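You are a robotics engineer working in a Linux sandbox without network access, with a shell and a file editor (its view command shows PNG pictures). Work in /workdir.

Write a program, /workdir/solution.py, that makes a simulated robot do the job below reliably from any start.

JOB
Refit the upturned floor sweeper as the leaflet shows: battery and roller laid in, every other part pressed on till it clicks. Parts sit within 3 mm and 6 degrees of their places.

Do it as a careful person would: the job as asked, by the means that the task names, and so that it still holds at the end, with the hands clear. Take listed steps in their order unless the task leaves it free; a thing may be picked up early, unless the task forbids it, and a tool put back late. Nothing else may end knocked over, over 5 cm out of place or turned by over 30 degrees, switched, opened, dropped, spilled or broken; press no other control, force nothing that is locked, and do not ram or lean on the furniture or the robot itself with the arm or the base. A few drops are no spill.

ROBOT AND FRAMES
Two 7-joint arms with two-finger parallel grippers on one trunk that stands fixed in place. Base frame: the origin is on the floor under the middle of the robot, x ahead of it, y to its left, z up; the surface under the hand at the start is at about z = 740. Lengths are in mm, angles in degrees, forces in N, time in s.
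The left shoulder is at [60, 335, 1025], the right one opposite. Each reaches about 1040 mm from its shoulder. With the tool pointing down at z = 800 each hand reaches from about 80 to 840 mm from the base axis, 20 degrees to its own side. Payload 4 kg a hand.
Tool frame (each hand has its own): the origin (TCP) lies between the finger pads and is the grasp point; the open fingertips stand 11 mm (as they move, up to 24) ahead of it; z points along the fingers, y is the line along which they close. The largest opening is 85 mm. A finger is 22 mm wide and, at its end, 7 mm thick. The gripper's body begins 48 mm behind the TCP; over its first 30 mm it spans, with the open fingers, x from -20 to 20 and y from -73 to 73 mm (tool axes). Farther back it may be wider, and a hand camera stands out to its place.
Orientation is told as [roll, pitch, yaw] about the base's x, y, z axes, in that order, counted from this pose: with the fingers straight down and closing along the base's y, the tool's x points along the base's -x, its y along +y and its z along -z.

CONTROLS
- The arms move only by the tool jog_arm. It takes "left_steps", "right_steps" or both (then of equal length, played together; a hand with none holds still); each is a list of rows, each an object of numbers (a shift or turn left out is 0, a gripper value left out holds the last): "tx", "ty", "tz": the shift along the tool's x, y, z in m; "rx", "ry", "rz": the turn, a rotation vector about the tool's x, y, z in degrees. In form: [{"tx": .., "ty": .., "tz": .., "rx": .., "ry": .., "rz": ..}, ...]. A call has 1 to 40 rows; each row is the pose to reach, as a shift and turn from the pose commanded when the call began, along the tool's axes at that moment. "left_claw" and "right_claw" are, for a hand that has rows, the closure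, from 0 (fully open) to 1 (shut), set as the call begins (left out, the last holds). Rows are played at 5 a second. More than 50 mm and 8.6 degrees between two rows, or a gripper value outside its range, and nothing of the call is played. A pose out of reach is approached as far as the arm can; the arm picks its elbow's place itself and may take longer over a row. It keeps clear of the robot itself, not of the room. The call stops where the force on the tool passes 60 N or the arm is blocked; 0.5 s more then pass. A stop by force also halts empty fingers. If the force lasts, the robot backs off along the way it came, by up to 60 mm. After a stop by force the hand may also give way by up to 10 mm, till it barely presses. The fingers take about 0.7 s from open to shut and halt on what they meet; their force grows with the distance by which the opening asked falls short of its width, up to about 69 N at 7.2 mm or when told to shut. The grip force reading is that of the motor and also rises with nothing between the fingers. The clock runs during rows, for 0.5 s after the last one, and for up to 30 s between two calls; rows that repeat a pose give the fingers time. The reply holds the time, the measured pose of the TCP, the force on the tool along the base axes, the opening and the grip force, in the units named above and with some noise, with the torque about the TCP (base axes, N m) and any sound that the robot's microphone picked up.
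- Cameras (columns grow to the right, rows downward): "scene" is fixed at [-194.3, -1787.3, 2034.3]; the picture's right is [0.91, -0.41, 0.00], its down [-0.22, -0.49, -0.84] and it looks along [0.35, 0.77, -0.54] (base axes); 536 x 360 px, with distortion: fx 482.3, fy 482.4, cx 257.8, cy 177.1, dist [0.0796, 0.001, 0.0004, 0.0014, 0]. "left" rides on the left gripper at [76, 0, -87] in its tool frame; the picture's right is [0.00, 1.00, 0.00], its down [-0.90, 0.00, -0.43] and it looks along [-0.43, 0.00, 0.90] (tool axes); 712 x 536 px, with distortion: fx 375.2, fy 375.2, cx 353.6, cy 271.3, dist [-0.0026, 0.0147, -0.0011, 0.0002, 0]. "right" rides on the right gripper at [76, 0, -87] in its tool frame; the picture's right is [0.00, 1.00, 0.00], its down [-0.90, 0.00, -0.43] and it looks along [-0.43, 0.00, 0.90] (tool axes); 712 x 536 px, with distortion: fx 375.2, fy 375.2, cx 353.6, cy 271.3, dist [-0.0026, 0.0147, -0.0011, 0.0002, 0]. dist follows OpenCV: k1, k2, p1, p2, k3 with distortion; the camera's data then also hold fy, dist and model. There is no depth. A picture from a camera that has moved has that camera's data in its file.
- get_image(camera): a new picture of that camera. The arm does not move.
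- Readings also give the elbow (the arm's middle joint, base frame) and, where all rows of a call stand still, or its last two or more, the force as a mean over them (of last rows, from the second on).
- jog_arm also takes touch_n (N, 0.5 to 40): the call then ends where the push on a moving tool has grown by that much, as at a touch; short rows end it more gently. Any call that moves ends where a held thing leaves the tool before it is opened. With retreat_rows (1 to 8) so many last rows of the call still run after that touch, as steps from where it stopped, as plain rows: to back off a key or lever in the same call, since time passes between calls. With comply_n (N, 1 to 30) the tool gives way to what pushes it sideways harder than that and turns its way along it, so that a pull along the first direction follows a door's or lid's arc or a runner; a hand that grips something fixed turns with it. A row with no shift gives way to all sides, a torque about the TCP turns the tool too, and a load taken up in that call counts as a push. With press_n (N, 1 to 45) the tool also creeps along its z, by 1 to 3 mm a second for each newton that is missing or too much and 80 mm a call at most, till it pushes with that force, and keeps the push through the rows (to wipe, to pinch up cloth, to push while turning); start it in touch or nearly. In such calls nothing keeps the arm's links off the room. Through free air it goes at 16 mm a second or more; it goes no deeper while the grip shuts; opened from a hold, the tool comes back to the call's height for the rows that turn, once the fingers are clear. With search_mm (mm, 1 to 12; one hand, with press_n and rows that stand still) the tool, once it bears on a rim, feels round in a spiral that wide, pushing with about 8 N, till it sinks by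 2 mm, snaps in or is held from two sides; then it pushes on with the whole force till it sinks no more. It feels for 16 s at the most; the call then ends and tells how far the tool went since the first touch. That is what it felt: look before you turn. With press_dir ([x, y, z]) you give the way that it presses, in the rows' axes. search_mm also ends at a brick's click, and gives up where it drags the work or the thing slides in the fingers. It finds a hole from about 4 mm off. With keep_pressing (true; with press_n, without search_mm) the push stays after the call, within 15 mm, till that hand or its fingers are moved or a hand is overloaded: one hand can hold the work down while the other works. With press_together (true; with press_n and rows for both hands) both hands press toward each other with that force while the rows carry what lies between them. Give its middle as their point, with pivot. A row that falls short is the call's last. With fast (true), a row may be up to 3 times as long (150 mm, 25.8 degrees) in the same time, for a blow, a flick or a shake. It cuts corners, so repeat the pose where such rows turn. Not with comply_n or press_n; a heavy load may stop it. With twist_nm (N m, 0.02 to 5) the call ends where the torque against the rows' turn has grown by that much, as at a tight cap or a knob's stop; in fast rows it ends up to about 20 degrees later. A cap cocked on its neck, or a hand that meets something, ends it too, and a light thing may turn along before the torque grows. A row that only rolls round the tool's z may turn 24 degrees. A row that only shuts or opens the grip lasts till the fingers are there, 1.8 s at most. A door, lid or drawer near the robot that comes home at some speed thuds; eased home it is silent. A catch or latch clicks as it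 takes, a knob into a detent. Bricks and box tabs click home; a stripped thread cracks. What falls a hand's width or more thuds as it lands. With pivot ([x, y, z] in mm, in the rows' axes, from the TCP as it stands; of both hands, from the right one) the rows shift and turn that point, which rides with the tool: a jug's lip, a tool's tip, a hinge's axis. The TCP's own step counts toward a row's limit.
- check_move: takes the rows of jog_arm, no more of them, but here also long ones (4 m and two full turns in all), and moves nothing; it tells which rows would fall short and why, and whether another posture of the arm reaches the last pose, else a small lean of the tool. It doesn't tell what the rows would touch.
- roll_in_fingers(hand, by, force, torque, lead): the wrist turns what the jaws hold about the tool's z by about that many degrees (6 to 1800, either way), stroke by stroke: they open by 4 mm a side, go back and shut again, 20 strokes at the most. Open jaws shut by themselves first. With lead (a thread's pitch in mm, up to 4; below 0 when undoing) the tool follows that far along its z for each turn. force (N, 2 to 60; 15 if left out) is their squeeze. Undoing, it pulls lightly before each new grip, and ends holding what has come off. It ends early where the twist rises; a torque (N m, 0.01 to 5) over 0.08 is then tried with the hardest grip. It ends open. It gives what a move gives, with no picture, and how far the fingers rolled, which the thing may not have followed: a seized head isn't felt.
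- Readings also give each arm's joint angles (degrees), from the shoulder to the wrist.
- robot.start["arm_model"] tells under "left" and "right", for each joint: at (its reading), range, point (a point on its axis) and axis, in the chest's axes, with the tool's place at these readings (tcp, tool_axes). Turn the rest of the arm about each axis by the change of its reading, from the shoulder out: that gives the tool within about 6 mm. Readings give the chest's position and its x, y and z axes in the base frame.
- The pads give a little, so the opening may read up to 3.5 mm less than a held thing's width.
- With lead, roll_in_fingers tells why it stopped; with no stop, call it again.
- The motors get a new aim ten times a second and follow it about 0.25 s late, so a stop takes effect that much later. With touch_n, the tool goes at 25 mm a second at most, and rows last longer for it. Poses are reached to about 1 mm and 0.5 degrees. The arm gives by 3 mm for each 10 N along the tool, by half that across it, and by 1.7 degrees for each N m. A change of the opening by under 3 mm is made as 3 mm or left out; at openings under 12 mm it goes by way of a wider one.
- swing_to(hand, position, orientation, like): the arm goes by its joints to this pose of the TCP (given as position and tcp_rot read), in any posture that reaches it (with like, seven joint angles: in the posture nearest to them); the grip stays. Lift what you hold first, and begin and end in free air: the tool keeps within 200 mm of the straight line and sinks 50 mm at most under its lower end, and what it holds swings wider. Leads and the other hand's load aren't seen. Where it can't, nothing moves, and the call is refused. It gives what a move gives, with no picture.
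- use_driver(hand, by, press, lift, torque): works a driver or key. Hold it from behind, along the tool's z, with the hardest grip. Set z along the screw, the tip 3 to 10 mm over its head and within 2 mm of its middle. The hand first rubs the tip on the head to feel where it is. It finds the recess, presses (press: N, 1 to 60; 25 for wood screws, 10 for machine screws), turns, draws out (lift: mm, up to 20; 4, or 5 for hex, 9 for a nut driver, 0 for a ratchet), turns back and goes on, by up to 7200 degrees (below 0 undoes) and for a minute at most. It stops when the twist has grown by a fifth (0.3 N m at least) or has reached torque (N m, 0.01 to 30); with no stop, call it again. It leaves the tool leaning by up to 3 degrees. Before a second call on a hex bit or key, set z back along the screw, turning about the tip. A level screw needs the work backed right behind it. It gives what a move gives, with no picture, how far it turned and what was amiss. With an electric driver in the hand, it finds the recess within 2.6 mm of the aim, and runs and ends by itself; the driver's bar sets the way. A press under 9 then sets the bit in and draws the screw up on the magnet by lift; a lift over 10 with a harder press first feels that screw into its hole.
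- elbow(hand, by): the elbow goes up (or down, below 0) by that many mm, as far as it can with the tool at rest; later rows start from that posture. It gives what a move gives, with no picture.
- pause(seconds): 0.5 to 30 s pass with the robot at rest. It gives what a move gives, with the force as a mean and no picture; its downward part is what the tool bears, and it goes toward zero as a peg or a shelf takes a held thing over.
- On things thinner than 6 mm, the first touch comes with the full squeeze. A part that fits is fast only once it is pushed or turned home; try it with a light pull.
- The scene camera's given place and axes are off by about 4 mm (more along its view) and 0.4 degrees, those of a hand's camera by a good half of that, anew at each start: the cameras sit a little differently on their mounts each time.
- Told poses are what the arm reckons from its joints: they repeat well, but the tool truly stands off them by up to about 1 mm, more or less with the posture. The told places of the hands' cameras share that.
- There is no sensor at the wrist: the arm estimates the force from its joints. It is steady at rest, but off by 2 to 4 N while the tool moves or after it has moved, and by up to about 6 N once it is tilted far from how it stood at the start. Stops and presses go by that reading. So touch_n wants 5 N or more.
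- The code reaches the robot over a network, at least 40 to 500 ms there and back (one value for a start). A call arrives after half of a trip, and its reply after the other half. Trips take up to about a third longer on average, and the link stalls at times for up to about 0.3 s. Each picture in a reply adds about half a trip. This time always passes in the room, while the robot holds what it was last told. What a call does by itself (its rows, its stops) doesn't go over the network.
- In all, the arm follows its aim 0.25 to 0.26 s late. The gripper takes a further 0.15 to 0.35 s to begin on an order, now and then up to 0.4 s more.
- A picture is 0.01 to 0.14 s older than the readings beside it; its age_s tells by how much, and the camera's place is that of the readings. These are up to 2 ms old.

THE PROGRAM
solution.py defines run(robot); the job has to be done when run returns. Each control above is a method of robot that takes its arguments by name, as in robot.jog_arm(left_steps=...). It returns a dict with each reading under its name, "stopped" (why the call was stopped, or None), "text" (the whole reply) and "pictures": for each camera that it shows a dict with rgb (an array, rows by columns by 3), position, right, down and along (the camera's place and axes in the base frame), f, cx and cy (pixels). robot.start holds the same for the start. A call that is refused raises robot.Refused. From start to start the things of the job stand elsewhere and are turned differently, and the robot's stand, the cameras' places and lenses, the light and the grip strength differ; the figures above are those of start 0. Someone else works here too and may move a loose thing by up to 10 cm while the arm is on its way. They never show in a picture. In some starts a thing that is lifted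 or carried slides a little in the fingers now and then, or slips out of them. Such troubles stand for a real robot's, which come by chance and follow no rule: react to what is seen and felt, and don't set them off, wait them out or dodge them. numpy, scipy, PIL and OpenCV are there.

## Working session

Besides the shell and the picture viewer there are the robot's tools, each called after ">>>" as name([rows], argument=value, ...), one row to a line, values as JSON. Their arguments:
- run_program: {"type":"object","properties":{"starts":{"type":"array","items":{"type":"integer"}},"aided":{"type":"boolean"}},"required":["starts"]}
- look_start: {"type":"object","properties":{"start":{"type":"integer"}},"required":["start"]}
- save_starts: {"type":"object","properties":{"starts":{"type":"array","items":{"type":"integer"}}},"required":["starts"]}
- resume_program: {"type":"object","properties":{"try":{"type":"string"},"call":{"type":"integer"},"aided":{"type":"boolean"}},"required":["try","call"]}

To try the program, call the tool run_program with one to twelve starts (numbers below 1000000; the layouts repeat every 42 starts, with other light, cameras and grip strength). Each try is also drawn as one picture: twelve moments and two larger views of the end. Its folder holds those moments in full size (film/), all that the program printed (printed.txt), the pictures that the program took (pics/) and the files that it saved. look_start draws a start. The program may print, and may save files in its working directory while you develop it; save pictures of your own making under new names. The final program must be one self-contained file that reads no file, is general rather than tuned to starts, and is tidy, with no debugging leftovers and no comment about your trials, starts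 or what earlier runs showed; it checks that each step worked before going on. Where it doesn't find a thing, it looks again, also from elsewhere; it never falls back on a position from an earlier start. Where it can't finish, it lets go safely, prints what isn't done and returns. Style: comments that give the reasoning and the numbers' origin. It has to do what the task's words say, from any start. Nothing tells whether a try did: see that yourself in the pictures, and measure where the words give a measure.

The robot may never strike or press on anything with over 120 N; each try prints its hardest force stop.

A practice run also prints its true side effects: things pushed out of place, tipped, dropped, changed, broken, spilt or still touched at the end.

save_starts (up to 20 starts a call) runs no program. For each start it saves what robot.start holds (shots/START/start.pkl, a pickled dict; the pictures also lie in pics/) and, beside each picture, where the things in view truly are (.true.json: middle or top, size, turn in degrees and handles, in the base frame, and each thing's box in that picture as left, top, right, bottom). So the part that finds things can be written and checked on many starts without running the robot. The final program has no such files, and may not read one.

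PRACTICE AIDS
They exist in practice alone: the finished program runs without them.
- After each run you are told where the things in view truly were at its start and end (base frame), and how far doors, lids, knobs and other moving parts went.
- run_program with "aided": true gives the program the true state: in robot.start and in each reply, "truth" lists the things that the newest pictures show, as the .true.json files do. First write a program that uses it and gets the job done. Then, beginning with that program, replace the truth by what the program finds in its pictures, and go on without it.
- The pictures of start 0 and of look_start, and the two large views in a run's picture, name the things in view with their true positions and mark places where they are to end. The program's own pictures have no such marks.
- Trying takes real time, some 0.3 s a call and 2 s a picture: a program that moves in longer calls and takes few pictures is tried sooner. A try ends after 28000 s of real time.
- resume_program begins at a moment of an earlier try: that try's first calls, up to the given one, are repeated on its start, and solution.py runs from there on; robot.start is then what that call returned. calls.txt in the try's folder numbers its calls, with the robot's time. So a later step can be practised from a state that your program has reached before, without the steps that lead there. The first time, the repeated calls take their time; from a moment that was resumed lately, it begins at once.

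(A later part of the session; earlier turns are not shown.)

>>> run_program(starts=[2,5,10], aided=true)

```text
start 2: the program ran to its end; ended at 254 s after 137 calls; force stops 0; side effects: none; picture: runs/012_start2/film.png
truly, at the start (base frame, mm): floor sweeper middle [584.0, -14.0, 775.0], turned -93.0 degrees; battery pack middle [683.0, 225.0, 776.0], turned -90.0 degrees; brush roller middle [488.0, 480.0, 757.0], turned 174.0 degrees; battery cover middle [694.0, -279.0, 761.0], turned -93.0 degrees; roller guard middle [547.0, -374.0, 759.0], turned -3.0 degrees; drive unit middle [439.0, 261.0, 779.0], turned 139.0 degrees; side brush middle [591.0, 225.0, 759.0], turned -90.0 degrees; drive unit middle [487.0, -268.0, 788.0], turned -3.0 degrees; side brush middle [603.0, -274.0, 759.0], turned -93.0 degrees; ball castor middle [796.0, 326.0, 757.0], turned 74.0 degrees; roller board middle [580.0, 260.0, 749.0], turned -90.0 degrees; guard board middle [590.0, -314.0, 749.0], turned -93.0 degrees
truly, at the end (base frame, mm): floor sweeper middle [584.0, -15.0, 775.0], turned -94.0 degrees; battery pack middle [645.0, -18.0, 786.0], turned -94.0 degrees; brush roller middle [488.0, 480.0, 757.0], turned 174.0 degrees; battery cover middle [644.0, -18.0, 814.0], turned -93.0 degrees; roller guard middle [547.0, -374.0, 759.0], turned -3.0 degrees; drive unit middle [439.0, 261.0, 779.0], turned 139.0 degrees; side brush middle [591.0, 225.0, 759.0], turned -90.0 degrees; drive unit middle [487.0, -268.0, 788.0], turned -3.0 degrees; side brush middle [603.0, -274.0, 759.0], turned -93.0 degrees; ball castor middle [796.0, 326.0, 757.0], turned 74.0 degrees; sweeper leaflet middle [883.0, -134.0, 873.0], turned -96.0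 degrees; roller board middle [580.0, 260.0, 749.0], turned -90.0 degrees; guard board middle [590.0, -314.0, 749.0], turned -93.0 degrees; cat puzzle board middle [620.0, -30.0, 468.0], turned -90.0 degrees
Not done: the battery cover would not go into its place

start 5: the program ran to its end; ended at 267 s after 136 calls; force stops 0; side effects: none; picture: runs/012_start5/film.png
truly, at the start (base frame, mm): floor sweeper middle [614.0, 9.0, 775.0], turned -90.0 degrees; battery pack middle [677.0, 266.0, 776.0], turned -88.0 degrees; brush roller middle [551.0, 453.0, 757.0], turned 179.0 degrees; battery cover middle [697.0, -227.0, 761.0], turned -90.0 degrees; roller guard middle [555.0, -329.0, 759.0], turned 0.0 degrees; drive unit middle [473.0, 283.0, 779.0], turned 93.0 degrees; side brush middle [585.0, 263.0, 759.0], turned -88.0 degrees; drive unit middle [466.0, -231.0, 779.0], turned 115.0 degrees; side brush middle [605.0, -227.0, 759.0], turned -90.0 degrees; ball castor middle [671.0, 363.0, 763.0], turned -88.0 degrees; roller board middle [573.0, 297.0, 749.0], turned -88.0 degrees; guard board middle [595.0, -267.0, 749.0], turned -90.0 degrees
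truly, at the end (base frame, mm): floor sweeper middle [614.0, 10.0, 775.0], turned -89.0 degrees; brush roller middle [551.0, 453.0, 757.0], turned 179.0 degrees; battery cover middle [674.0, 11.0, 814.0], turned 91.0 degrees; roller guard middle [555.0, -329.0, 759.0], turned 0.0 degrees; drive unit middle [473.0, 283.0, 779.0], turned 93.0 degrees; side brush middle [585.0, 263.0, 759.0], turned -88.0 degrees; drive unit middle [466.0, -231.0, 779.0], turned 116.0 degrees; side brush middle [605.0, -227.0, 759.0], turned -90.0 degrees; ball castor middle [671.0, 363.0, 763.0], turned -88.0 degrees; sweeper leaflet middle [884.0, -10.0, 873.0], turned -92.0 degrees; roller board middle [573.0, 297.0, 749.0], turned -88.0 degrees; guard board middle [595.0, -267.0, 749.0], turned -90.0 degrees
Not done: the battery cover would not go into its place

start 10: the program ran to its end; ended at 328 s after 160 calls; force stops 0; side effects: none; picture: runs/012_start10/film.png
truly, at the start (base frame, mm): floor sweeper middle [535.0, 56.0, 775.0], turned -89.0 degrees; battery pack middle [615.0, 342.0, 776.0], turned -87.0 degrees; brush roller middle [488.0, 460.0, 775.0], turned 40.0 degrees; battery cover middle [633.0, -187.0, 761.0], turned -92.0 degrees; roller guard middle [399.0, -329.0, 755.0], turned 94.0 degrees; drive unit middle [392.0, 300.0, 779.0], turned 144.0 degrees; side brush middle [523.0, 337.0, 759.0], turned -87.0 degrees; drive unit middle [426.0, -181.0, 788.0], turned -2.0 degrees; side brush middle [542.0, -184.0, 759.0], turned -92.0 degrees; ball castor middle [606.0, 439.0, 763.0], turned -87.0 degrees; roller board middle [510.0, 372.0, 749.0], turned -87.0 degrees; guard board middle [530.0, -224.0, 749.0], turned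 -92.0 degrees; sweeper leaflet middle [842.0, 138.0, 873.0], turned -101.0 degrees
truly, at the end (base frame, mm): floor sweeper middle [534.0, 57.0, 775.0], turned -88.0 degrees; brush roller middle [488.0, 460.0, 775.0], turned 40.0 degrees; battery cover middle [594.0, 59.0, 814.0], turned -88.0 degrees; roller guard middle [400.0, -329.0, 755.0], turned 94.0 degrees; drive unit middle [392.0, 300.0, 779.0], turned 143.0 degrees; side brush middle [523.0, 337.0, 759.0], turned -87.0 degrees; drive unit middle [426.0, -181.0, 788.0], turned -2.0 degrees; side brush middle [542.0, -184.0, 759.0], turned -92.0 degrees; ball castor middle [606.0, 439.0, 763.0], turned -87.0 degrees; sweeper leaflet middle [842.0, 138.0, 873.0], turned -101.0 degrees; guard board middle [530.0, -224.0, 749.0], turned -92.0 degrees; roller board middle [510.0, 372.0, 749.0], turned -87.0 degrees
Not done: the battery cover would not go into its place
```

```bash
cd /workdir; awk '/route battery cover/{f=1} f' runs/012_start5/log.txt | head -44 | cut -c1-230; grep "#" runs/012_start2/log.txt | sed -n 11,30p | cut -c1-200
```

```text
# route battery cover right 11.40 <[696.3, -221.2, 790.3] [0.2, 14.6, 90.4]> <[673.4, 8.8, 810.0] [0.0, 0.0, -89.6]>
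41 jog_arm l steps=23 t=116.9 p=[380.5, 481.3, 1080.1] r=[-0.3, 0.0, 89.9] F=[-1.1, -1.4, -1.6] w=85.1 el=1443
42 jog_arm r steps=25 t=122.9 p=[661.5, -241.9, 865.5] r=[4.7, 12.2, 110.7] F=[-0.4, -1.2, 0.7] w=85.1 el=1271
43 jog_arm r steps=5 t=124.5 p=[696.0, -212.4, 839.9] r=[0.2, 14.4, 90.5] F=[-0.4, -0.8, 1.0] w=85.1 el=1217
44 get_image r camera=right
# refit battery cover 0.82 <[696.5, -227.3, 758.1] [1.4, -0.1, 90.3]> [0.7, 1.3]
45 jog_arm r steps=5 claw=0.63 t=126.8 p=[698.0, -213.1, 818.7] r=[1.6, 14.9, 90.6] F=[-0.7, -0.1, 0.0] w=31.4 el=1199
46 jog_arm r steps=8 touch_n=10 t=129.0 p=[697.6, -221.4, 789.6] r=[1.6, 14.9, 90.6] F=[-1.0, 0.4, -0.6] w=31.4 el=1189
47 jog_arm r steps=1 claw=1.00 t=130.6 p=[697.6, -221.3, 789.6] r=[1.6, 14.9, 90.6] F=[-0.9, 0.4, -0.2] w=12.2 el=1189
48 jog_arm r steps=28 t=137.4 p=[676.3, -20.1, 862.7] r=[-4.2, 11.5, -108.1] F=[-0.1, -1.3, 0.4] w=12.2 el=1239
49 jog_arm r steps=5 t=139.0 p=[672.7, 2.5, 857.6] r=[-0.1, 14.9, -89.8] F=[-0.5, -0.1, 1.8] w=12.2 el=1237
50 get_image r camera=right
# held 0.65 [-1.7, -0.2, 0.1, 0.1, 1.1, -0.2]
# sweeper 0.80 <[614.2, 8.3, 810.5] [-0.3, -0.1, -89.6]> [0.9, 0.3]
# error [1.8, 1.8, -15.2, -1.1, 0.0, -0.1]
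51 jog_arm r steps=4 t=140.6 p=[674.5, 5.2, 852.6] r=[0.2, 14.1, -89.4] F=[-0.4, 0.2, 1.8] w=12.2 el=1232
52 get_image r camera=right
# held 0.65 [-0.0, -0.0, 0.0, -0.4, -0.1, -0.1]
# sweeper 0.80 <[614.2, 8.1, 810.6] [-0.4, -0.2, -89.6]> [0.7, 0.4]
# error [0.2, -0.5, -10.2, -0.3, 0.8, -0.4]
53 jog_arm r steps=3 t=142.0 p=[674.7, 4.6, 853.6] r=[-0.8, 13.8, -90.2] F=[-0.5, 0.0, 1.1] w=12.2 el=1227
54 jog_arm r steps=5 touch_n=8 t=143.6 p=[675.9, 4.4, 847.4] r=[-0.6, 14.1, -90.0] F=[-3.5, -2.1, 6.7] w=12.2 el=1225
# down [-1.1, 0.1, -4.8, -0.0, 0.0, -0.0]
55 jog_arm r steps=8 press_n=30 press_dir=[-0.2, 0.0, 1.0] t=145.8 p=[675.3, 4.3, 846.1] r=[-0.4, 14.5, -89.8] F=[-11.8, -8.1, 29.7] w=12.2 el=1226
# pressed [-0.5, 0.2, -3.5, -0.0, 0.0, -0.0]
56 jog_arm r steps=1 claw=0.75 t=147.8 p=[675.1, 4.0, 843.5] r=[-0.6, 14.3, -89.8] F=[-0.9, -0.8, 1.5] w=21.8 el=1225
57 jog_arm r steps=3 t=149.2 p=[676.4, -3.6, 856.8] r=[-0.9, 13.7, -89.9] F=[-0.6, 0.5, 0.4] w=21.8 el=1229
# TROUBLE the right arm did not get through: None
58 jog_arm r steps=3 t=150.4 p=[676.5, -12.0, 890.6] r=[-0.9, 13.7, -89.9] F=[1.1, -0.1, 1.1] w=21.8 el=1242
59 jog_arm r steps=2 claw=0.00 t=151.9 p=[676.4, -11.7, 911.3] r=[-0.8, 13.7, -89.9] F=[0.5, -0.5, 1.6] w=85.1 el=1246
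# route battery cover left 11.40 <[674.8, 14.7, 845.5] [0.0, 14.5, 90.6]> <[674.2, 8.5, 810.0] [0.0, 0.0, -89.6]>
60 jog_arm r steps=23 t=157.4 p=[379.2, -479.2, 1079.7] r=[-0.1, 0.1, -90.2] F=[-0.7, -0.6, 1.4] w=85.1 el=1443
61 jog_arm l steps=23 t=163.0 p=[674.4, 23.4, 894.3] r=[0.4, 14.3, 90.5] F=[-1.1, -1.9, 0.1] w=85.1 el=1254
62 get_image l camera=left
# refit battery cover 0.83 <[673.9, 8.6, 811.7] [-2.4, 0.3, -90.2]> [2.3, 2.5]
63 jog_arm l steps=5 claw=0.63 t=164.8 p=[677.1, 22.3, 872.2] r=[2.3, 14.8, 90.4] F=[-0.4, -1.5, 0.3] w=32.0 el=1235
64 jog_arm l steps=7 touch_n=10 t=166.8 p=[675.4, 15.4, 843.5] r=[2.3, 14.8, 90.4] F=[0.6, -0.6, 0.4] w=32.0 el=1225
65 jog_arm l steps=1 claw=1.00 t=168.4 p=[675.4, 15.6, 843.6] r=[2.7, 14.9, 90.6] F=[-1.1, -0.9, 0.5] w=12.2 el=1222
66 jog_arm l steps=4 t=170.3 p=[674.3, 14.5, 857.9] r=[-0.2, 14.8, 90.4] F=[-1.6, -1.1, -1.0] w=12.2 el=1245
67 get_image l camera=left
# held 0.80 [-0.2, -0.7, 0.7, 1.4, -0.4, -0.1]
# sweeper 0.79 <[614.0, 8.7, 810.8] [-0.4, 0.1, -89.6]> [1.0, 0.4]
# error [-0.5, 1.3, -15.0, -0.4, 1.9, -0.5]
68 jog_arm l steps=3 t=171.7 p=[674.9, 16.1, 853.8] r=[1.9, 15.2, 90.6] F=[-0.2, -1.6, 0.3] w=12.2 el=1232
# refit battery 0.85 <[682.2, 225.5, 757.9] [-0.2, -0.3, 89.7]> [0.3, 1.1]
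# held 0.78 [0.4, 0.7, -0.5, -0.4, 0.3, -0.3]
# sweeper 0.85 <[583.6, -14.2, 810.5] [-0.0, 0.1, -93.6]> [0.7, 0.1]
# error [0.2, 0.3, -52.4, 0.2, 0.4, -0.4]
# down [-0.2, -0.0, 0.1, 0.0, -0.0, -0.0]
# sweeper 0.86 <[583.8, -14.2, 810.5] [-0.0, 0.1, -93.6]> [0.6, 0.1]
# refit battery 0.79 <[643.8, -17.3, 767.3] [-0.2, -0.9, 86.2]> [1.4, 0.9]
# result [-0.6, 0.0, -1.2, 0.2, 0.8, -0.2]
# route battery cover right 11.40 <[692.8, -278.2, 787.2] [-0.3, 0.9, 86.9]> <[643.7, -17.9, 810.0] [0.0, 0.0, -93.6]>
# refit battery cover 0.78 <[693.2, -279.0, 758.1] [0.4, 0.7, -93.1]> [0.6, 1.6]
# held 0.58 [0.4, 0.3, 0.3, 0.5, -0.1, 0.3]
# sweeper 0.77 <[583.3, -14.1, 810.2] [-0.2, 0.2, -93.6]> [0.6, 0.3]
# error [-0.5, 0.6, -15.8, -0.1, 0.4, 0.3]
# down [-0.3, -0.2, -1.4, -0.0, 0.0, -0.0]
# pressed [0.4, 0.2, 0.2, -0.0, 0.0, -0.0]
# TROUBLE the right arm did not get through: None
# route battery cover right 11.40 <[642.8, -18.2, 839.3] [0.0, 0.5, -93.4]> <[643.1, -17.9, 810.0] [0.0, 0.0, -93.6]>
# refit battery cover 0.78 <[643.3, -17.3, 810.3] [-1.4, -0.3, -93.2]> [0.9, 1.6]
# held 0.52 [-0.9, 0.4, 1.4, -3.0, 0.9, 0.4]
# sweeper 0.76 <[583.3, -14.1, 810.2] [-0.2, 0.0, -93.6]> [0.2, 0.2]
```

```bash
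cd /workdir; ls; ls src dev runs | head -100; wc -l src/*.py; cat dev/build.sh; cat dev/log.py
```

```text
dev
pics
runs
shots
solution.py
src
start0
tmp
dev:
build.sh
cam0.py
kin0.py
lib0.py
log.py
mont.py
mv0.py
side.py
t1.py
t10.py
t11.py
t12.py
t13.py
t14.py
t15.py
t16.py
t17.py
t18.py
t19.py
t2.py
t20.py
t3.py
t4.py
t5.py
t6.py
t7.py
t8.py
t9.py
tab.py
tab2.py
tools.py
x1.py
x2.py

runs:
002_start1
004_start1
005_start1
006_start1
007_start1
008_start0
009_start24
010_start10
010_start13
010_start14
010_start17
010_start2
010_start22
010_start27
010_start29
010_start3
010_start30
010_start5
010_start7
011_start10
011_start2
011_start5
012_start10
012_start2
012_start5

src:
p0_head.py
p1_geom.py
p2_models.py
p3_vision.py
p4_search.py
p5_arm.py
p6_grips.py
p7_scene.py
p8_job.py
    9 src/p0_head.py
  181 src/p1_geom.py
  118 src/p2_models.py
  237 src/p3_vision.py
  250 src/p4_search.py
  115 src/p5_arm.py
  173 src/p6_grips.py
  141 src/p7_scene.py
  267 src/p8_job.py
 1491 total
#!/bin/bash
# dev build: with logging; "final": without
cd /workdir
if [ "$1" = final ]; then cat src/p*.py | grep -v '# DEV$' > solution.py; else cat src/p*.py dev/log.py $1 > solution.py; fi
python -m pyflakes solution.py 2>/dev/null; python -c "compile(open('solution.py').read(),'s','exec')"; wc -l solution.py


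import pickle, time as _time
_LOG = []
def _fmt(a):
    if isinstance(a, np.ndarray) and a.shape == (4, 4):
        return f"<{np.round(a[:3,3],1).tolist()} {np.round(Rotation.from_matrix(a[:3,:3]).as_euler('xyz',degrees=True),1).tolist()}>"
    if isinstance(a, (np.ndarray, tuple)): return str(np.round(np.array(a, float), 1).tolist())
    if isinstance(a, (float, np.floating)): return f"{a:.2f}"
    return str(a)
def note(*a):
    if not _LOG: return
    _LOG[0].write("# " + " ".join(map(_fmt, a)) + "\n"); _LOG[0].flush()
class Logged:
    def __init__(self, robot):
        self._r, self.start, self.Refused, self._n = robot, robot.start, robot.Refused, 0
        _LOG[:] = [open("log.txt", "w")]
    def __getattr__(self, name):
        def call(**k):
            r = getattr(self._r, name)(**k); self._n += 1
            side = "left" if "left_steps" in k or k.get("camera") == "left" or k.get("hand") == "left" else "right"
            line = f"{self._n} {name} {side[0]} " + " ".join(f"{a}={len(v) if a.endswith('steps') else _fmt(tuple(v)) if isinstance(v, list) else _fmt(v)}" for a, v in k.items()).replace("left_", "").replace("right_", "")
            if side + "_position" in r:
                line += f" t={r['time']} p={r[side+'_position']} r={r[side+'_tcp_rot']} F={r[side+'_contact_force']} w={r[side+'_width']} el={r[side+'_elbow'][2]:.0f}"
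            extra = {a: v for a, v in r.items() if a not in self.start and a not in ("truth", "taken") and "allow a turn" not in a and "mean force" not in a}
            if r.get("stopped"): line += f" STOP {r['stopped']}"
            if extra: line += f" {extra}"
            if name == "check_move": line += r["text"]
            if name == "get_image":
                pickle.dump((side, r["pictures"][side], r.get("truth")), open(f"v{self._n}.pkl", "wb"))
            _LOG[0].write(line + "\n"); _LOG[0].flush()
            return r
        return call
```

```bash
cd /workdir; cat src/p0*.py src/p1*.py src/p2*.py
```

```text
import functools
import itertools
from dataclasses import dataclass, field

import cv2
import numpy as np
from scipy.linalg import block_diag
from scipy.spatial import ConvexHull
from scipy.spatial.transform import Rotation
# ----------------------------------------------------------------------------
# Geometry. Lengths are in mm, angles in degrees, poses are 4 x 4 matrices.
# ----------------------------------------------------------------------------
X, Y, Z = np.eye(3)
DOWN = np.diag([-1.0, 1.0, -1.0, 1.0])  # the tool at roll = pitch = yaw = 0


def unit(v):
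    v = np.asarray(v, float)
    return v / np.maximum(np.linalg.norm(v, axis=-1, keepdims=True), 1e-12)


def pose(position=(0, 0, 0), rotation=np.eye(3)):
    T = np.eye(4)
    T[:3, :3], T[:3, 3] = rotation, position
    return T


def shift(x=0.0, y=0.0, z=0.0):
    return pose((x, y, z))


def turn(axis, degrees):
    return pose(rotation=cv2.Rodrigues(unit(axis) * np.radians(degrees))[0])


def inv(T):
    return pose(-T[:3, :3].T @ T[:3, 3], T[:3, :3].T)


def apply(T, points):
    return points @ T[:3, :3].T + T[:3, 3]


def nudged(T, step):
    """T moved by step[:3] and turned about its own origin by step[3:] (radians)."""
    return pose(T[:3, 3] + step[:3], cv2.Rodrigues(np.array(step[3:], float))[0] @ T[:3, :3])


def offset(A, B):
    """The step that takes A to B, in the form that nudged() takes."""
    return np.r_[B[:3, 3] - A[:3, 3], Rotation.from_matrix(B[:3, :3] @ A[:3, :3].T).as_rotvec()]


def apart(A, B):
    """Distance and angle between two poses."""
    step = offset(A, B)
    return np.linalg.norm(step[:3]), np.degrees(np.linalg.norm(step[3:]))


def angle(a, b):
    return np.degrees(np.arccos(np.clip(unit(a) @ unit(b), -1, 1)))


def heading(v):
    return np.degrees(np.arctan2(v[1], v[0]))


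def wrap(degrees):
    return (degrees + 180) % 360 - 180


def swing(a, b):
    """The shortest turn that takes direction a to direction b."""
    axis = np.cross(a, b)
    if np.linalg.norm(axis) < 1e-9:
        axis = np.cross(a, X if abs(unit(a)[0]) < 0.9 else Y)
    return turn(axis, angle(a, b))


def box(x, y, z, chamfer=0.0):
    """Corners of a box. x and y are half sizes or ranges; the chamfer is at its foot."""
    (x0, x1), (y0, y1) = ((-v, v) if np.isscalar(v) else v for v in (x, y))
    levels = ((z[0], chamfer), (z[0] + chamfer, 0), (z[1], 0))
    return np.array([(a, b, h) for h, c in levels for a in (x0 + c, x1 - c) for b in (y0 + c, y1 - c)])


def lathe(profile, sides=32):
    """Corners of a body turned about z from (radius, height) pairs."""
    a = np.arange(sides) * 2 * np.pi / sides
    return np.array([(r * np.cos(t), r * np.sin(t), h) for r, h in profile for t in a])


def circle(x, y, radius):
    return lathe([(radius, 0)], int(np.clip(2.5 * radius, 16, 180))) + (x, y, 0)


def rectangle(x, y, half_x, half_y):
    return np.array([(x + a * half_x, y + b * half_y, 0) for a, b in ((-1, -1), (1, -1), (1, 1), (-1, 1))])


def along_edge(a, b, spacing):
    n = max(1, round(np.linalg.norm(b - a) / spacing))
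    return a + (b - a) * ((np.arange(n) + 0.5) / n)[:, None], (b - a) / n


class Solid:
    """A union of convex pieces, each given by its corners."""

    def __init__(self, pieces):
        self.hulls = [ConvexHull(corners) for corners in pieces]
        planes = [np.unique(h.equations.round(5), axis=0) for h in self.hulls]
        self.first = np.cumsum([0] + [len(p) for p in planes[:-1]])
        self.normals, self.offsets = np.vstack(planes)[:, :3], np.vstack(planes)[:, 3]
        self.corners = np.vstack([h.points[h.vertices] for h in self.hulls])

    def piece_distances(self, points):
        return np.maximum.reduceat(points @ self.normals.T + self.offsets, self.first, axis=1)

    def distance(self, points):
        """Signed distance; off a corner it errs on the near side."""
        return self.piece_distances(points).min(1)

    def hides(self, points, eye, grow=-0.2):
        """Which of the points' sight lines to the eye pass through the solid."""
        near = points @ self.normals.T + (self.offsets - grow)
        far = self.normals @ eye + (self.offsets - grow)
        cut = near / np.where(near == far, 1e-9, near - far)
        enter = np.where(near > 0, np.where(far > 0, 2.0, cut), 0.0)
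        leave = np.where((near <= 0) & (far > 0), cut, 1.0)
        return (np.maximum.reduceat(enter, self.first, axis=1)
                < np.minimum.reduceat(leave, self.first, axis=1)).any(1)


class Model(Solid):
    """A solid with coloured pieces and the edges that a camera can see on it.

    Twins are the turns that leave its shape as it is. Lines are closed outlines drawn on its top.
    A peg is the length under its origin that can stand in a hole.
    """

    def __init__(self, pieces, twins, lines=(), peg=0.0, spacing=3.0, edges=True):
        super().__init__([corners for _, corners in pieces])
        self.twins, self.peg = twins, peg
        self.middle = apply(np.mean(twins, 0), (self.corners.min(0) + self.corners.max(0)) / 2)
        self.radius = np.linalg.norm(self.corners - self.middle, axis=1).max()
        samples, patches = [], []
        generator = np.random.default_rng(0)
        for index, ((colour, _), hull) in enumerate(zip(pieces, self.hulls)):
            normals = hull.equations[:, :3]
            for face, corners in enumerate(hull.simplices):
                for k, other in enumerate(hull.neighbors[face]):
                    if edges and other > face and normals[face] @ normals[other] < 0.9999:
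                        points, step = along_edge(*hull.points[np.delete(corners, k)], spacing)
                        samples += [(p, step, normals[face], normals[other], index) for p in points]
            triangles = hull.points[hull.simplices]
            area = np.linalg.norm(np.cross(*(triangles[:, 1:] - triangles[:, :1]).swapaxes(0, 1)), axis=1) / 2
            for face in generator.choice(len(area), int(area.sum() / spacing ** 2 / 2) + 1, p=area / area.sum()):
                patches.append((generator.dirichlet([1, 1, 1]) @ triangles[face], normals[face], colour))
        for line in lines:
            for a, b in zip(line, np.roll(line, -1, 0)):
                points, step = along_edge(a, b, spacing)
                samples += [(p, step, Z, Z, -1) for p in points]
        points, steps, side_a, side_b, owner = map(np.array, zip(*samples))
        # A bend of over 50 degrees shows as a line; a gentler one only as an outline.
        sharp = (np.einsum("ij,ij->i", side_a, side_b) < 0.64) | (owner < 0)
        # No edge shows where it is buried in another piece or where a face runs on flush past it.
        buried, flush = True, False
        for a, b in ((side_a, side_b), (side_b, side_a)):
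            onward = unit(b - a * np.einsum("ij,ij->i", a, b)[:, None])
            buried &= self.distance(points - 0.3 * onward + 0.3 * a) < 0
            flush |= ((self.distance(points + 0.6 * onward - 0.1 * a) < 0)
                      & (self.distance(points + 0.6 * onward + 0.1 * a) > 0) & sharp)
        keep = (owner < 0) | ~(buried | flush)
        self.points, self.steps, self.sharp = points[keep], steps[keep], sharp[keep]
        self.side_a, self.side_b = side_a[keep], side_b[keep]
        points, normals, colours = map(np.array, zip(*patches))
        keep = (self.distance(points + 0.3 * normals) > 0.1) & (colours != "")
        self.patches, self.patch_normals, self.patch_colours = points[keep], normals[keep], colours[keep]

    def seen_edges(self, eye):
        """Indices of the edge samples that show from the eye (in the model's frame)."""
        sight = eye - self.points
        a, b = (np.einsum("ij,ij->i", side, sight) > 0 for side in (self.side_a, self.side_b))
        index = np.flatnonzero((a != b) | (a & self.sharp))
        return index[~self.hides(self.points[index], eye)]

    def seen_patches(self, eye):
        sight = unit(eye - self.patches)
        index = np.flatnonzero(np.einsum("ij,ij->i", self.patch_normals, sight) > 0.3)
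        return index[~self.hides(self.patches[index], eye)]


# ----------------------------------------------------------------------------
# The things of the job, as measured in close pictures from several sides.
# ----------------------------------------------------------------------------
def rounded_slab(x, half_y, z, radius):
    """Corners of a slab that spans the range x, with its upright edges rounded."""
    arc = np.radians(np.arange(0, 91, 30))
    return np.array([(end + sx * radius * (np.cos(a) - 1), sy * (half_y + radius * (np.sin(a) - 1)), h)
                     for end, sx in zip(x, (-1, 1)) for sy in (-1, 1) for a in arc for h in z])


def stem(radius, length):
    return lathe([(radius, 0), (radius, 3 - length), (radius - 1.4, -length)], 16)


def tuft(k):
    """The two pieces of a side brush's k-th arm, which rises by 7 degrees."""
    T = turn(Z, 90 + 120 * k) @ shift(z=5.5) @ turn(Y, 83)
    return [("teal", apply(T, lathe([(2, 11), (2, 25.5)], 12))),
            ("", apply(T, lathe([(1.3, 25.5), (4, 46)], 12) * (0.5, 1, 1)))]


def turns(count, axis=Z):
    return [turn(axis, 360 * k / count) for k in range(count)]


ALONG_X = turn(Y, 90)
AXLE = shift(z=33) @ ALONG_X

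BATTERY = Model([("blue", box(36, 19, (0, 26), 2.5)), ("white", box(15, 4, (26, 35.5)))], turns(2))
COVER = Model([("grey", box(36, 19, (-6, 0), 2.0)), ("grey", box(43, 25, (0, 3))),
               ("grey", box(19, 5.7, (3, 12.6)))], turns(2), peg=6)
ROLLER = Model([("orange", apply(ALONG_X, lathe([(16.7, -69), (16.7, 69)], 24))),
                ("grey", box((69, 79), 14, (-8, 8))), ("grey", box((-79, -69), 14, (-8, 8)))],
               [a @ b for a in turns(2) for b in turns(2, X)])
GUARD = Model([("teal", apply(T, corners)) for T in turns(2) for corners in (
    box(71, (18.5, 28.5), (0, 9)),
    np.vstack([rounded_slab((75, 85), 28.5, (0, 9), 4), box((71, 75), 28.5, (0, 9))]),
    stem(3, 7) + (55, 24.5, 0))], turns(2), peg=7)
DRIVE = Model([("grey", box(21, 43, (0, 35), 3.0)),
               ("grey", apply(AXLE, lathe([(26, -9.5), (28, -7.5), (28, 7.5), (26, 9.5)]))),
               ("grey", apply(AXLE, lathe([(18.5, -10), (18.5, 10)])))], turns(2))
CASTOR = Model([("grey", lathe([(17, 0), (17, 11.5)])),
                ("white", lathe([(13 * np.cos(a), 11 + 13 * np.sin(a)) for a in np.radians([0, 18, 36, 54, 71, 88])], 20)),
                ("grey", stem(4, 14))], turns(24), [circle(0, 0, 13.1) + 11.5 * Z], peg=14, spacing=2.0)
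BRUSH = Model([("teal", lathe([(12.7, 0), (12.7, 12)])), ("grey", stem(4, 10))] + tuft(0) + tuft(1) + tuft(2),
              turns(3), peg=10, spacing=2.0)

# The sweeper's frame lies in the middle of its upturned floor, with y toward the castor.
SWEEPER_RADIUS, SWEEPER_HEIGHT = 150.0, 70.0
TROUGH = np.array([(sx * x, -14 + sx * y, 0) for sx in (1, -1)
                   for x, y in ((70.5, -20), (70.5, -14.5), (79.5, -14.5), (79.5, 14.5), (70.5, 14.5), (70.5, 20))])
WELLS = [(rectangle(0, 60, 36.5, 19.5), 42), (rectangle(0, -14, 79.5, 14.5), 16), (rectangle(0, -14, 70.5, 20), 29),
         (rectangle(113, 0, 21.5, 43.5), 35), (rectangle(-113, 0, 21.5, 43.5), 35)]  # outline, depth


class Sweeper(Model):
    hollows = Solid([np.vstack([outline + 3 * Z, outline - depth * Z]) for outline, depth in WELLS])

    def hides(self, points, eye, grow=-0.2):
        """What lies in a well shows through its mouth."""
        mouth = points + (eye - points) * (points[:, 2:] / (points[:, 2:] - eye[2])).clip(0)
        shows = (self.hollows.distance(points) < 1) & (self.hollows.distance(mouth) < 0.3)
        return super().hides(points, eye, grow) & ~shows


SWEEPER = Sweeper(
    [("white", lathe([(SWEEPER_RADIUS, 0), (SWEEPER_RADIUS, -SWEEPER_HEIGHT)], 48))], turns(1),
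    [circle(0, 0, SWEEPER_RADIUS), circle(0, 121, 4.5), rectangle(0, 60, 36.5, 19.5), TROUGH,
     rectangle(0, -92, 52, 27.5), circle(55, 10.5, 3.5), circle(-55, -38.5, 3.5)]
    + [line for s in (-1, 1) for line in (
        rectangle(113 * s, 0, 21.5, 43.5), rectangle(42 * s, 120, 9, 6), rectangle(122 * s, 66, 4, 7),
        circle(90 * s, 88, 11), circle(90 * s, 88, 7.5), circle(90 * s, 88, 4.5),
        circle(60 * s, 45, 3), circle(122 * s, -60, 3), circle(85 * s, -100, 3))],
    spacing=4.0, edges=False)
BOARD = Model([("wood", rounded_slab((-100, 100), 145, (0, 18), 10))], turns(2), spacing=8.0)
LEAFLET = Model([("white", np.array([(x, y, z) for x in (-210, 210) for y, z in ((-96, 0), (96, 0), (0, 265))]))],
                turns(2), spacing=8.0)
TABLE = 740.0


# ----------------------------------------------------------------------------
# The hand, in the tool's frame, measured with the other hand's camera.
# ----------------------------------------------------------------------------
OPENING = 85.0


def fingertip(width):
    """How far the fingertips stand ahead of the TCP.

    The fingers swing on 57.5 mm links, which gives the stated 11 mm (open) to 24 mm (shut).
    """
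    return np.sqrt(57.5 ** 2 - (width / 2 - 5.5) ** 2) - 33.0


def finger_pieces(width):
    w, tip = width / 2, fingertip(width)
    knuckle = np.array([(58 + 6 * w / 42.5, -64 - 23 * w / 42.5)])  # the outer link's upper end

    def link(half_x, ends, thick):
        return np.array([(x, y + dy, z + dz) for x in (-half_x, half_x) for y, z in ends
                         for dy in (-thick, thick) for dz in (-thick, thick)])

    one = [box(11, (w, w + 7), (tip - 38, tip)),
           box(8, (w + 7, w + 13), (tip - 38, tip - 6)),
           link(14, [(w + 7, tip - 45), (w + 23, tip - 50)], 7),
           link(14, [(w + 23, tip - 50), knuckle[0]], 7),
           link(19, [(w + 8, tip - 47), (13, -80)], 6)]
    return [corners * (1, side, 1) for side in (1, -1) for corners in one]


HAND_PIECES = [np.vstack([box(20, 22, (-100, -48)), box(20, 42, (-100, -80))]),  # palm
               lathe([(39, -100), (39, -240)], 12),                              # gripper body and wrist
               box((-57, -33), 19, (-125, -82)),                                 # box on its back
               np.vstack([box((62, 97), 15, (-118, -84)), box((35, 40), 8, (-130, -115))]),  # hand camera
               box((35, 80), 48, (-176, -134)),                                  # the wrist's own camera
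               lathe([(52, -240), (52, -355)], 12)]
```

```bash
cd /workdir; cat src/p5*.py src/p6*.py
```

```text
# ----------------------------------------------------------------------------
# One arm: what it can reach, and its moves.
# ----------------------------------------------------------------------------
class Trouble(Exception):
    """A step did not go as planned."""


def lean(axis):
    """The tool pointing along the axis, with no spin."""
    return swing(-Z, axis) @ DOWN


def spin(T):
    """The tool's yaw once it is swung back to point straight down."""
    return heading((swing(T[:3, 2], -Z) @ T @ DOWN)[:3, 0])


def between(A, B, spun, step=40.0):
    """Poses from A to B, within a row's limits (50 mm, 8.6 degrees), spinning by `spun`."""
    turned = abs(spun) + 1.3 * angle(A[:3, 2], B[:3, 2])
    count = int(np.ceil(max(1, apart(A, B)[0] / step, turned / 7.5)))
    return [shift(*(A + t * (B - A))[:3, 3]) @ lean((A + t * (B - A))[:3, 2]) @ turn(-Z, spin(A) + t * spun)
            for t in np.arange(1, count + 1) / count]


def straight(A, B, step=40.0):
    return between(A, B, wrap(spin(B) - spin(A)), step)


class Arm:
    def __init__(self, robot, side):
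        self.robot, self.side, self.sign = robot, side, 1 if side == "left" else -1
        model = robot.start["arm_model"][side]
        shoulder, elbow, wrist = np.array(model["point"])[1::2]
        self.shoulder = shoulder + robot.start["chest position"]
        self.upper, self.fore, self.hand = np.linalg.norm(np.diff([shoulder, elbow, wrist, model["tcp"]], axis=0), axis=1)
        self.limits = np.array(model["range"])[:, 1]
        self.read(robot.start)
        self.camera = Camera(robot.start["pictures"][side], self.tool)
        self.aim = self.tool
        self.held = self.hold = None  # the thing in its fingers, and that thing's pose in the tool's frame

    def read(self, reply):
        def reading(name):
            return np.array(reply[f"{self.side}_{name}"], float)

        turned = Rotation.from_euler("xyz", reading("tcp_rot"), degrees=True).as_matrix()
        self.tool = pose(reading("position"), turned) @ DOWN
        self.width, self.force, self.elbow = float(reading("width")), reading("contact_force"), reading("elbow")
        self.roll = reading("joint angles")[[4, 6]].sum()
        self.reply = reply

    def posture(self, tools):
        """For tool poses: the least angle left to a joint's limit, and the wrist's roll.

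        Left to itself the arm holds its elbow 5 to 35 degrees outward of straight up, so only
        those postures count. The roll is the sum of joints 5 and 7.
        """
        reach = tools[:, :3, 3] - self.hand * tools[:, :3, 2] - self.shoulder
        span, line = np.linalg.norm(reach, axis=1, keepdims=True), unit(reach)
        foot = (self.upper ** 2 - self.fore ** 2 + span ** 2) / (2 * span)
        height = np.sqrt((self.upper ** 2 - foot ** 2).clip(1e-6))
        up = unit(Z - line[:, 2:] * line)
        out = np.radians([5, 20, 35])[:, None, None]
        elbow = foot * line + height * (np.cos(out) * up + np.sin(out) * self.sign * np.cross(up, line))
        fore = unit(reach - elbow)
        hinge = unit(np.cross(elbow, fore))
        wrist = np.stack([np.cross(hinge, fore), hinge, fore], 2) @ (tools[:, :3, :3] * (-1, -1, 1))
        j4, j6 = np.degrees(np.arccos(np.clip([(unit(elbow) * fore).sum(2), wrist[..., 2, 2]], -1, 1)))
        j5 = self.sign * np.degrees(np.arctan2(wrist[..., 1, 2], wrist[..., 0, 2]))
        j7 = self.sign * np.degrees(np.arctan2(wrist[..., 2, 1], -wrist[..., 2, 0]))
        # The elbow is kept 15 degrees bent, and the wrist off its straight and its folded-back postures.
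        margin = np.min([self.limits[3] - j4, j4 - 15, self.limits[5] - j6, j6, 125 - abs(j5),
                         self.limits[6] - abs(j7)], axis=0) - [[5], [0], [5]]
        best = margin.argmax(0), np.arange(len(tools))
        return margin[best], (j5 + j7)[best]

    def spin_to(self, target):
        """The spin that leads to the target without running the last joint into its stop."""
        wanted = self.sign * (self.roll - self.posture(target[None])[1][0])
        return wanted + wrap(spin(target) - spin(self.tool) - wanted)

    def rows(self, path):
        """Rows for a path. They count from the measured pose, so the arm's steady error cancels."""
        axes = self.aim[:3, :3]
        steps = [np.r_[s[:3] @ axes / 1000, np.degrees(s[3:] @ axes)] for s in (offset(self.tool, T) for T in path)]
        return [dict(zip(("tx", "ty", "tz", "rx", "ry", "rz"), map(float, step))) for step in steps]

    def jog(self, path, width=None, **options):
        """Play a path, with the fingers set to a width. False if something stopped it."""
        if width is not None:
            options[f"{self.side}_claw"] = float(np.clip(1 - width / OPENING, 0, 1))
        if "press_dir" in options:
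            options["press_dir"] = [float(v) for v in options["press_dir"] @ self.aim[:3, :3]]
        while path:
            # A call takes 40 rows, and a row's turn has to stay under a half turn.
            count = len(list(itertools.takewhile(lambda T: apart(self.tool, T)[1] < 165, path[:40])))
            rows, self.aim = self.rows(path[:count]), nudged(self.aim, offset(self.tool, path[count - 1]))
            self.read(self.robot.jog_arm(**{f"{self.side}_steps": rows}, **options))
            gap = apart(self.tool, path[count - 1])
            short = gap[0] > 12 or gap[1] > 4
            if short or self.reply["stopped"] or "press_n" in options or any("arm can" in key for key in self.reply):
                self.aim = self.tool  # the robot has dropped its aim, too
            if self.reply["stopped"] or (short and "press_n" not in options):
                return False
            path = path[count:]
        return True

    def look(self):
        picture = self.robot.get_image(camera=self.side)["pictures"][self.side]
        view = View(picture, self.camera, self.width)
        self.tool = view.tool  # newer than the last reading, and the arm has settled meanwhile
        return view


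# ----------------------------------------------------------------------------
# Grips: where the fingers can take a part, and where the hand then has room.
# ----------------------------------------------------------------------------
GAP = 4.0  # between pad and part while the fingers go in or out


def cloud(pieces, spacing):
    """The corners of convex pieces, and points on their edges about `spacing` apart."""
    corners, between_corners = [], []
    for hull in map(ConvexHull, pieces):
        corners.append(hull.points[hull.vertices])
        for triangle in hull.points[hull.simplices]:
            between_corners += [along_edge(a, b, spacing / 2)[0] for a, b in zip(triangle, np.roll(triangle, 1, 0))]
    points = np.vstack(corners + between_corners)
    return np.float32(points[np.unique(np.round(points / spacing), axis=0, return_index=True)[1]])


@functools.cache
def hand_cloud(width):
    """Points on the fingers' ends, and on the rest of the hand."""
    pieces = finger_pieces(width)
    return cloud(pieces[:2] + pieces[5:7], 5), cloud(pieces[2:5] + pieces[7:] + HAND_PIECES, 16)


def clearance(poses, points, terrain, radius):
    """For each pose, the least height of the points over the terrain around them."""
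    poses = np.float32(poses)
    world = (poses[:, :3, :3].reshape(-1, 3) @ points.T).reshape(len(poses), 3, len(points)) + poses[:, :3, 3:]
    return (world[:, 2] - terrain.under(world.swapaxes(1, 2), radius)).min(1)


def room(tools, width, terrain):
    """How far the hand could sink at each pose, less 1 mm for the fingers' ends and 6 for the rest."""
    ends, rest = hand_cloud(round(width))
    spare = clearance(tools, ends, terrain, 2) - 1
    free = spare >= 0
    spare[free] = np.minimum(spare[free], clearance(tools[free], rest, terrain, 12) - 6)
    return spare


@dataclass(eq=False)
class Part:
    """A kind of part: its seats in the sweeper's frame, and how it can be handled."""

    name: str
    model: Model
    seats: list
    pinches: list            # middle, closing direction and width of each pair of opposite faces
    rests: list              # directions that can point up when it stands on the bare mat
    clicks: bool = True
    drops: tuple = (0,)      # heights over its seat from which it may slide in, where the fingers can't follow
    twins: list = None       # turns that make no difference in its seat; by default the model's
    lookalikes: list = ()    # moves to poses that a distant picture hardly tells from the true one

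    def __post_init__(self):
        self.twins = np.array(self.twins or self.model.twins)

    def grips(self):
        """The tool's poses in the part's frame, with the width and the cost of each."""
        surface = np.vstack([self.model.points, self.model.patches, self.model.corners])
        plane = np.array([(x, 0, z) for x in np.arange(-45, 45, 1.5) for z in np.arange(-45, 45, 1.5)])
        grips = []
        for middle, axis, width in self.pinches:
            frame = shift(*middle) @ swing(Y, axis)
            touched = [plane[abs(self.model.distance(apply(frame, plane + side * width / 2 * Y))) < 0.3] for side in (1, -1)]
            for slant in range(0, 360, 15):
                x, y, z = apply(inv(frame @ turn(Y, slant)), surface).T
                contacts = [apply(turn(Y, -slant), points) for points in touched]
                weight = apply(inv(frame @ turn(Y, slant)), self.model.middle)
                ranked = []
                for aside, depth in itertools.product((0, -7, 7), (-4, 0, 1.5, 3, 4.5, 7, 10, 13, 17, 22)):
                    # A finger is 22 wide, up to 13 thick and 38 long; behind it the links spread out.
                    in_way = (abs(x - aside) < 12) & (abs(y) > width / 2 + 0.6) & (abs(y) < width / 2 + GAP + 14) & (z < depth + 1)
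                    pads = [c[(abs(c[:, 0] - aside) < 10) & (c[:, 2] < depth - 0.5) & (c[:, 2] > depth - 35)] for c in contacts]
                    area = 1.5 ** 2 * min(map(len, pads))
                    if area > 12 and not (in_way | (abs(x - aside) < 24) & (z < depth - 40)).any():
                        lever = np.linalg.norm(np.vstack(pads).mean(0) - weight)
                        ranked.append((150 / area + lever / 20 + abs(aside) / 10, aside, depth))
                for cost, aside, depth in ranked:
                    # A shallower grip is only worth keeping if no other one is as shallow and better.
                    if all(other[0] >= cost for other in ranked if other[1] == aside and other[2] < depth):
                        grips += [(frame @ turn(Y, slant) @ shift(aside, 0, depth - fingertip(width)) @ flip, width, cost)
                                  for flip in turns(2)]
        return tuple(map(np.array, zip(*grips)))

    def holds(self, T, arms, terrain):
        """For the part at T: the cost of each grip, by arm, twin and grip. It is infinite where it can't be."""
        grips, widths, _ = self.grips
        tools = ((T @ self.twins)[:, None] @ grips).reshape(-1, 4, 4)
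        costs = np.full((len(arms), len(tools)), np.inf)
        for width in set(widths):
            index = np.flatnonzero((np.tile(widths, len(self.twins)) == width) & (tools[:, 2, 2] < -0.45))
            costs[:, index] = strain(tools[index], width, arms, terrain)
        return costs.reshape(len(arms), len(self.twins), -1)


def strain(tools, width, arms, terrain):
    """What it costs each arm to stand at each tool pose: lean, lack of room, joints near limits, reaching across."""
    spare = room(tools, width + 2 * GAP, terrain)
    free = np.flatnonzero(spare >= 0)
    spare = np.minimum(spare[free], room(tools[free], width, terrain))
    costs = np.full((len(arms), len(tools)), np.inf)
    for row, arm in zip(costs, arms):
        margin, roll = arm.posture(tools[free])
        cost = (6 * (1 + tools[free, 2, 2]) + 2 * abs(tools[free, 2, 1]) + 1 / (1 + spare.clip(0))
                + (20 - margin).clip(0) / 5 + (roll / 200) ** 2 + (-arm.sign * tools[free, 1, 3]).clip(0) / 100)
        row[free] = np.where((margin > 2) & (spare >= 0), cost, np.inf)
    return costs


def flip(height):
    return shift(z=2 * height) @ turn(X, 180)


SLANTS = [turn(X, 30 * k)[:3, 2] for k in range(6)]  # the roller rests and is gripped on twelve flats
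PARTS = [  # in the leaflet's order
    Part("battery", BATTERY, [shift(0, 60, -42)],
         [((0, 0, 31), Y, 8), ((0, 0, 31), X, 30), ((0, 0, 13), Y, 38), ((0, 0, 13), X, 72), ((0, 0, 17.75), Z, 35.5)],
         [Z, Y, X], clicks=False, drops=(0, 8, 16)),
    Part("battery cover", COVER, [shift(0, 60, 0)],
         [((0, 0, 8), Y, 11.4), ((0, 0, 8), X, 38), ((0, 0, 1.5), Y, 50), ((0, 0, -3), Y, 38)], [Z]),
    Part("roller", ROLLER, [shift(0, -14, -8)],
         [((x, 0, 0), axis, 33.4) for axis in SLANTS for x in (0, -30, 30)], SLANTS,
         clicks=False, drops=(11,), twins=turns(2, X), lookalikes=turns(12, X)[1:6]),
    Part("roller guard", GUARD, [shift(0, -14, 0)],
         [((0, 0, 4.5), Y, 57), ((35, 0, 4.5), Y, 57), ((0, 23.5, 4.5), Y, 10)], [Z], lookalikes=[flip(4.5)]),
    Part("drive unit", DRIVE, [shift(side * 113, 0, -35) for side in (1, -1)],
         [((0, 0, 46), X, 20), ((0, 0, 20), X, 42), ((0, 0, 30.5), Z, 61), ((0, 0, 37), Y, 55.4)], [Z, Y, X]),
    Part("ball castor", CASTOR, [shift(0, 121, 0)], [((0, 0, 5.75), Y, 34)], [unit((1, 0, 1))],
         lookalikes=[shift(z=6) @ turn(axis, 14) @ shift(z=-6) for axis in (X, Y, -X, -Y)]),
    Part("side brush", BRUSH, [shift(side * 90, 88, 0) for side in (1, -1)], [((0, 0, 6), X, 25.4)], []),
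]


PICK = 8.0  # the cost of one more pick, on the scale of the costs of grips and postures


def route(part, start, seat, spots, arms, terrain, failed=()):
    """The first leg of the cheapest way from a pose to the seat: the arm, its grip and width, the part's goal.

    Where no grip suits both ends, the part is set down on the mat in between, turned as needed.
    Grips like those that have failed cost more.
    """
    grips, widths, quality = part.grips
    for grip, width in failed:
        alike = (grips[:, :3, 2] @ (part.twins @ grip)[:, :3, 2].T).max(1) > 0.99
        quality = quality + 3 * (alike & (widths == width))

    def holds(T):
        return part.holds(T, arms, terrain)

    first = holds(start)
    goals = [shift(z=drop) @ seat for drop in part.drops]
    arrivals = np.array([holds(goal).min(1) + drop / 4 for goal, drop in zip(goals, part.drops)])
    if (first.min(1) + quality + arrivals).min() > 2 * PICK:
        lying = [shift(*spot) @ turn(Z, yaw) @ swing(up, Z) @ shift(*-part.model.middle)
                 for spot in spots for up in part.rests for yaw in range(0, 360, 30)]
        lying = [shift(z=TABLE - apply(T, part.model.corners)[:, 2].min()) @ T for T in lying]
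        if lying:
            there = np.array([holds(T).min(1) + (apart(start, T)[0] + apart(T, seat)[0]) / 600 for T in lying])
            onward = arrivals.min(0)
            for _ in range(3):
                through = there + (there + quality + onward).min((1, 2), keepdims=True) + PICK
                onward = np.minimum(onward, through.min(0))
            goals, arrivals = goals + lying, np.vstack([arrivals, through])
    total = first.min(1) + quality + arrivals
    if not np.isfinite(total.min()):
        raise Trouble("no grip leads to its seat")
    goal, arm, grip = np.unravel_index(total.argmin(), total.shape)
    return arms[arm], part.twins[first[arm, :, grip].argmin()] @ grips[grip], widths[grip], goals[goal]
```

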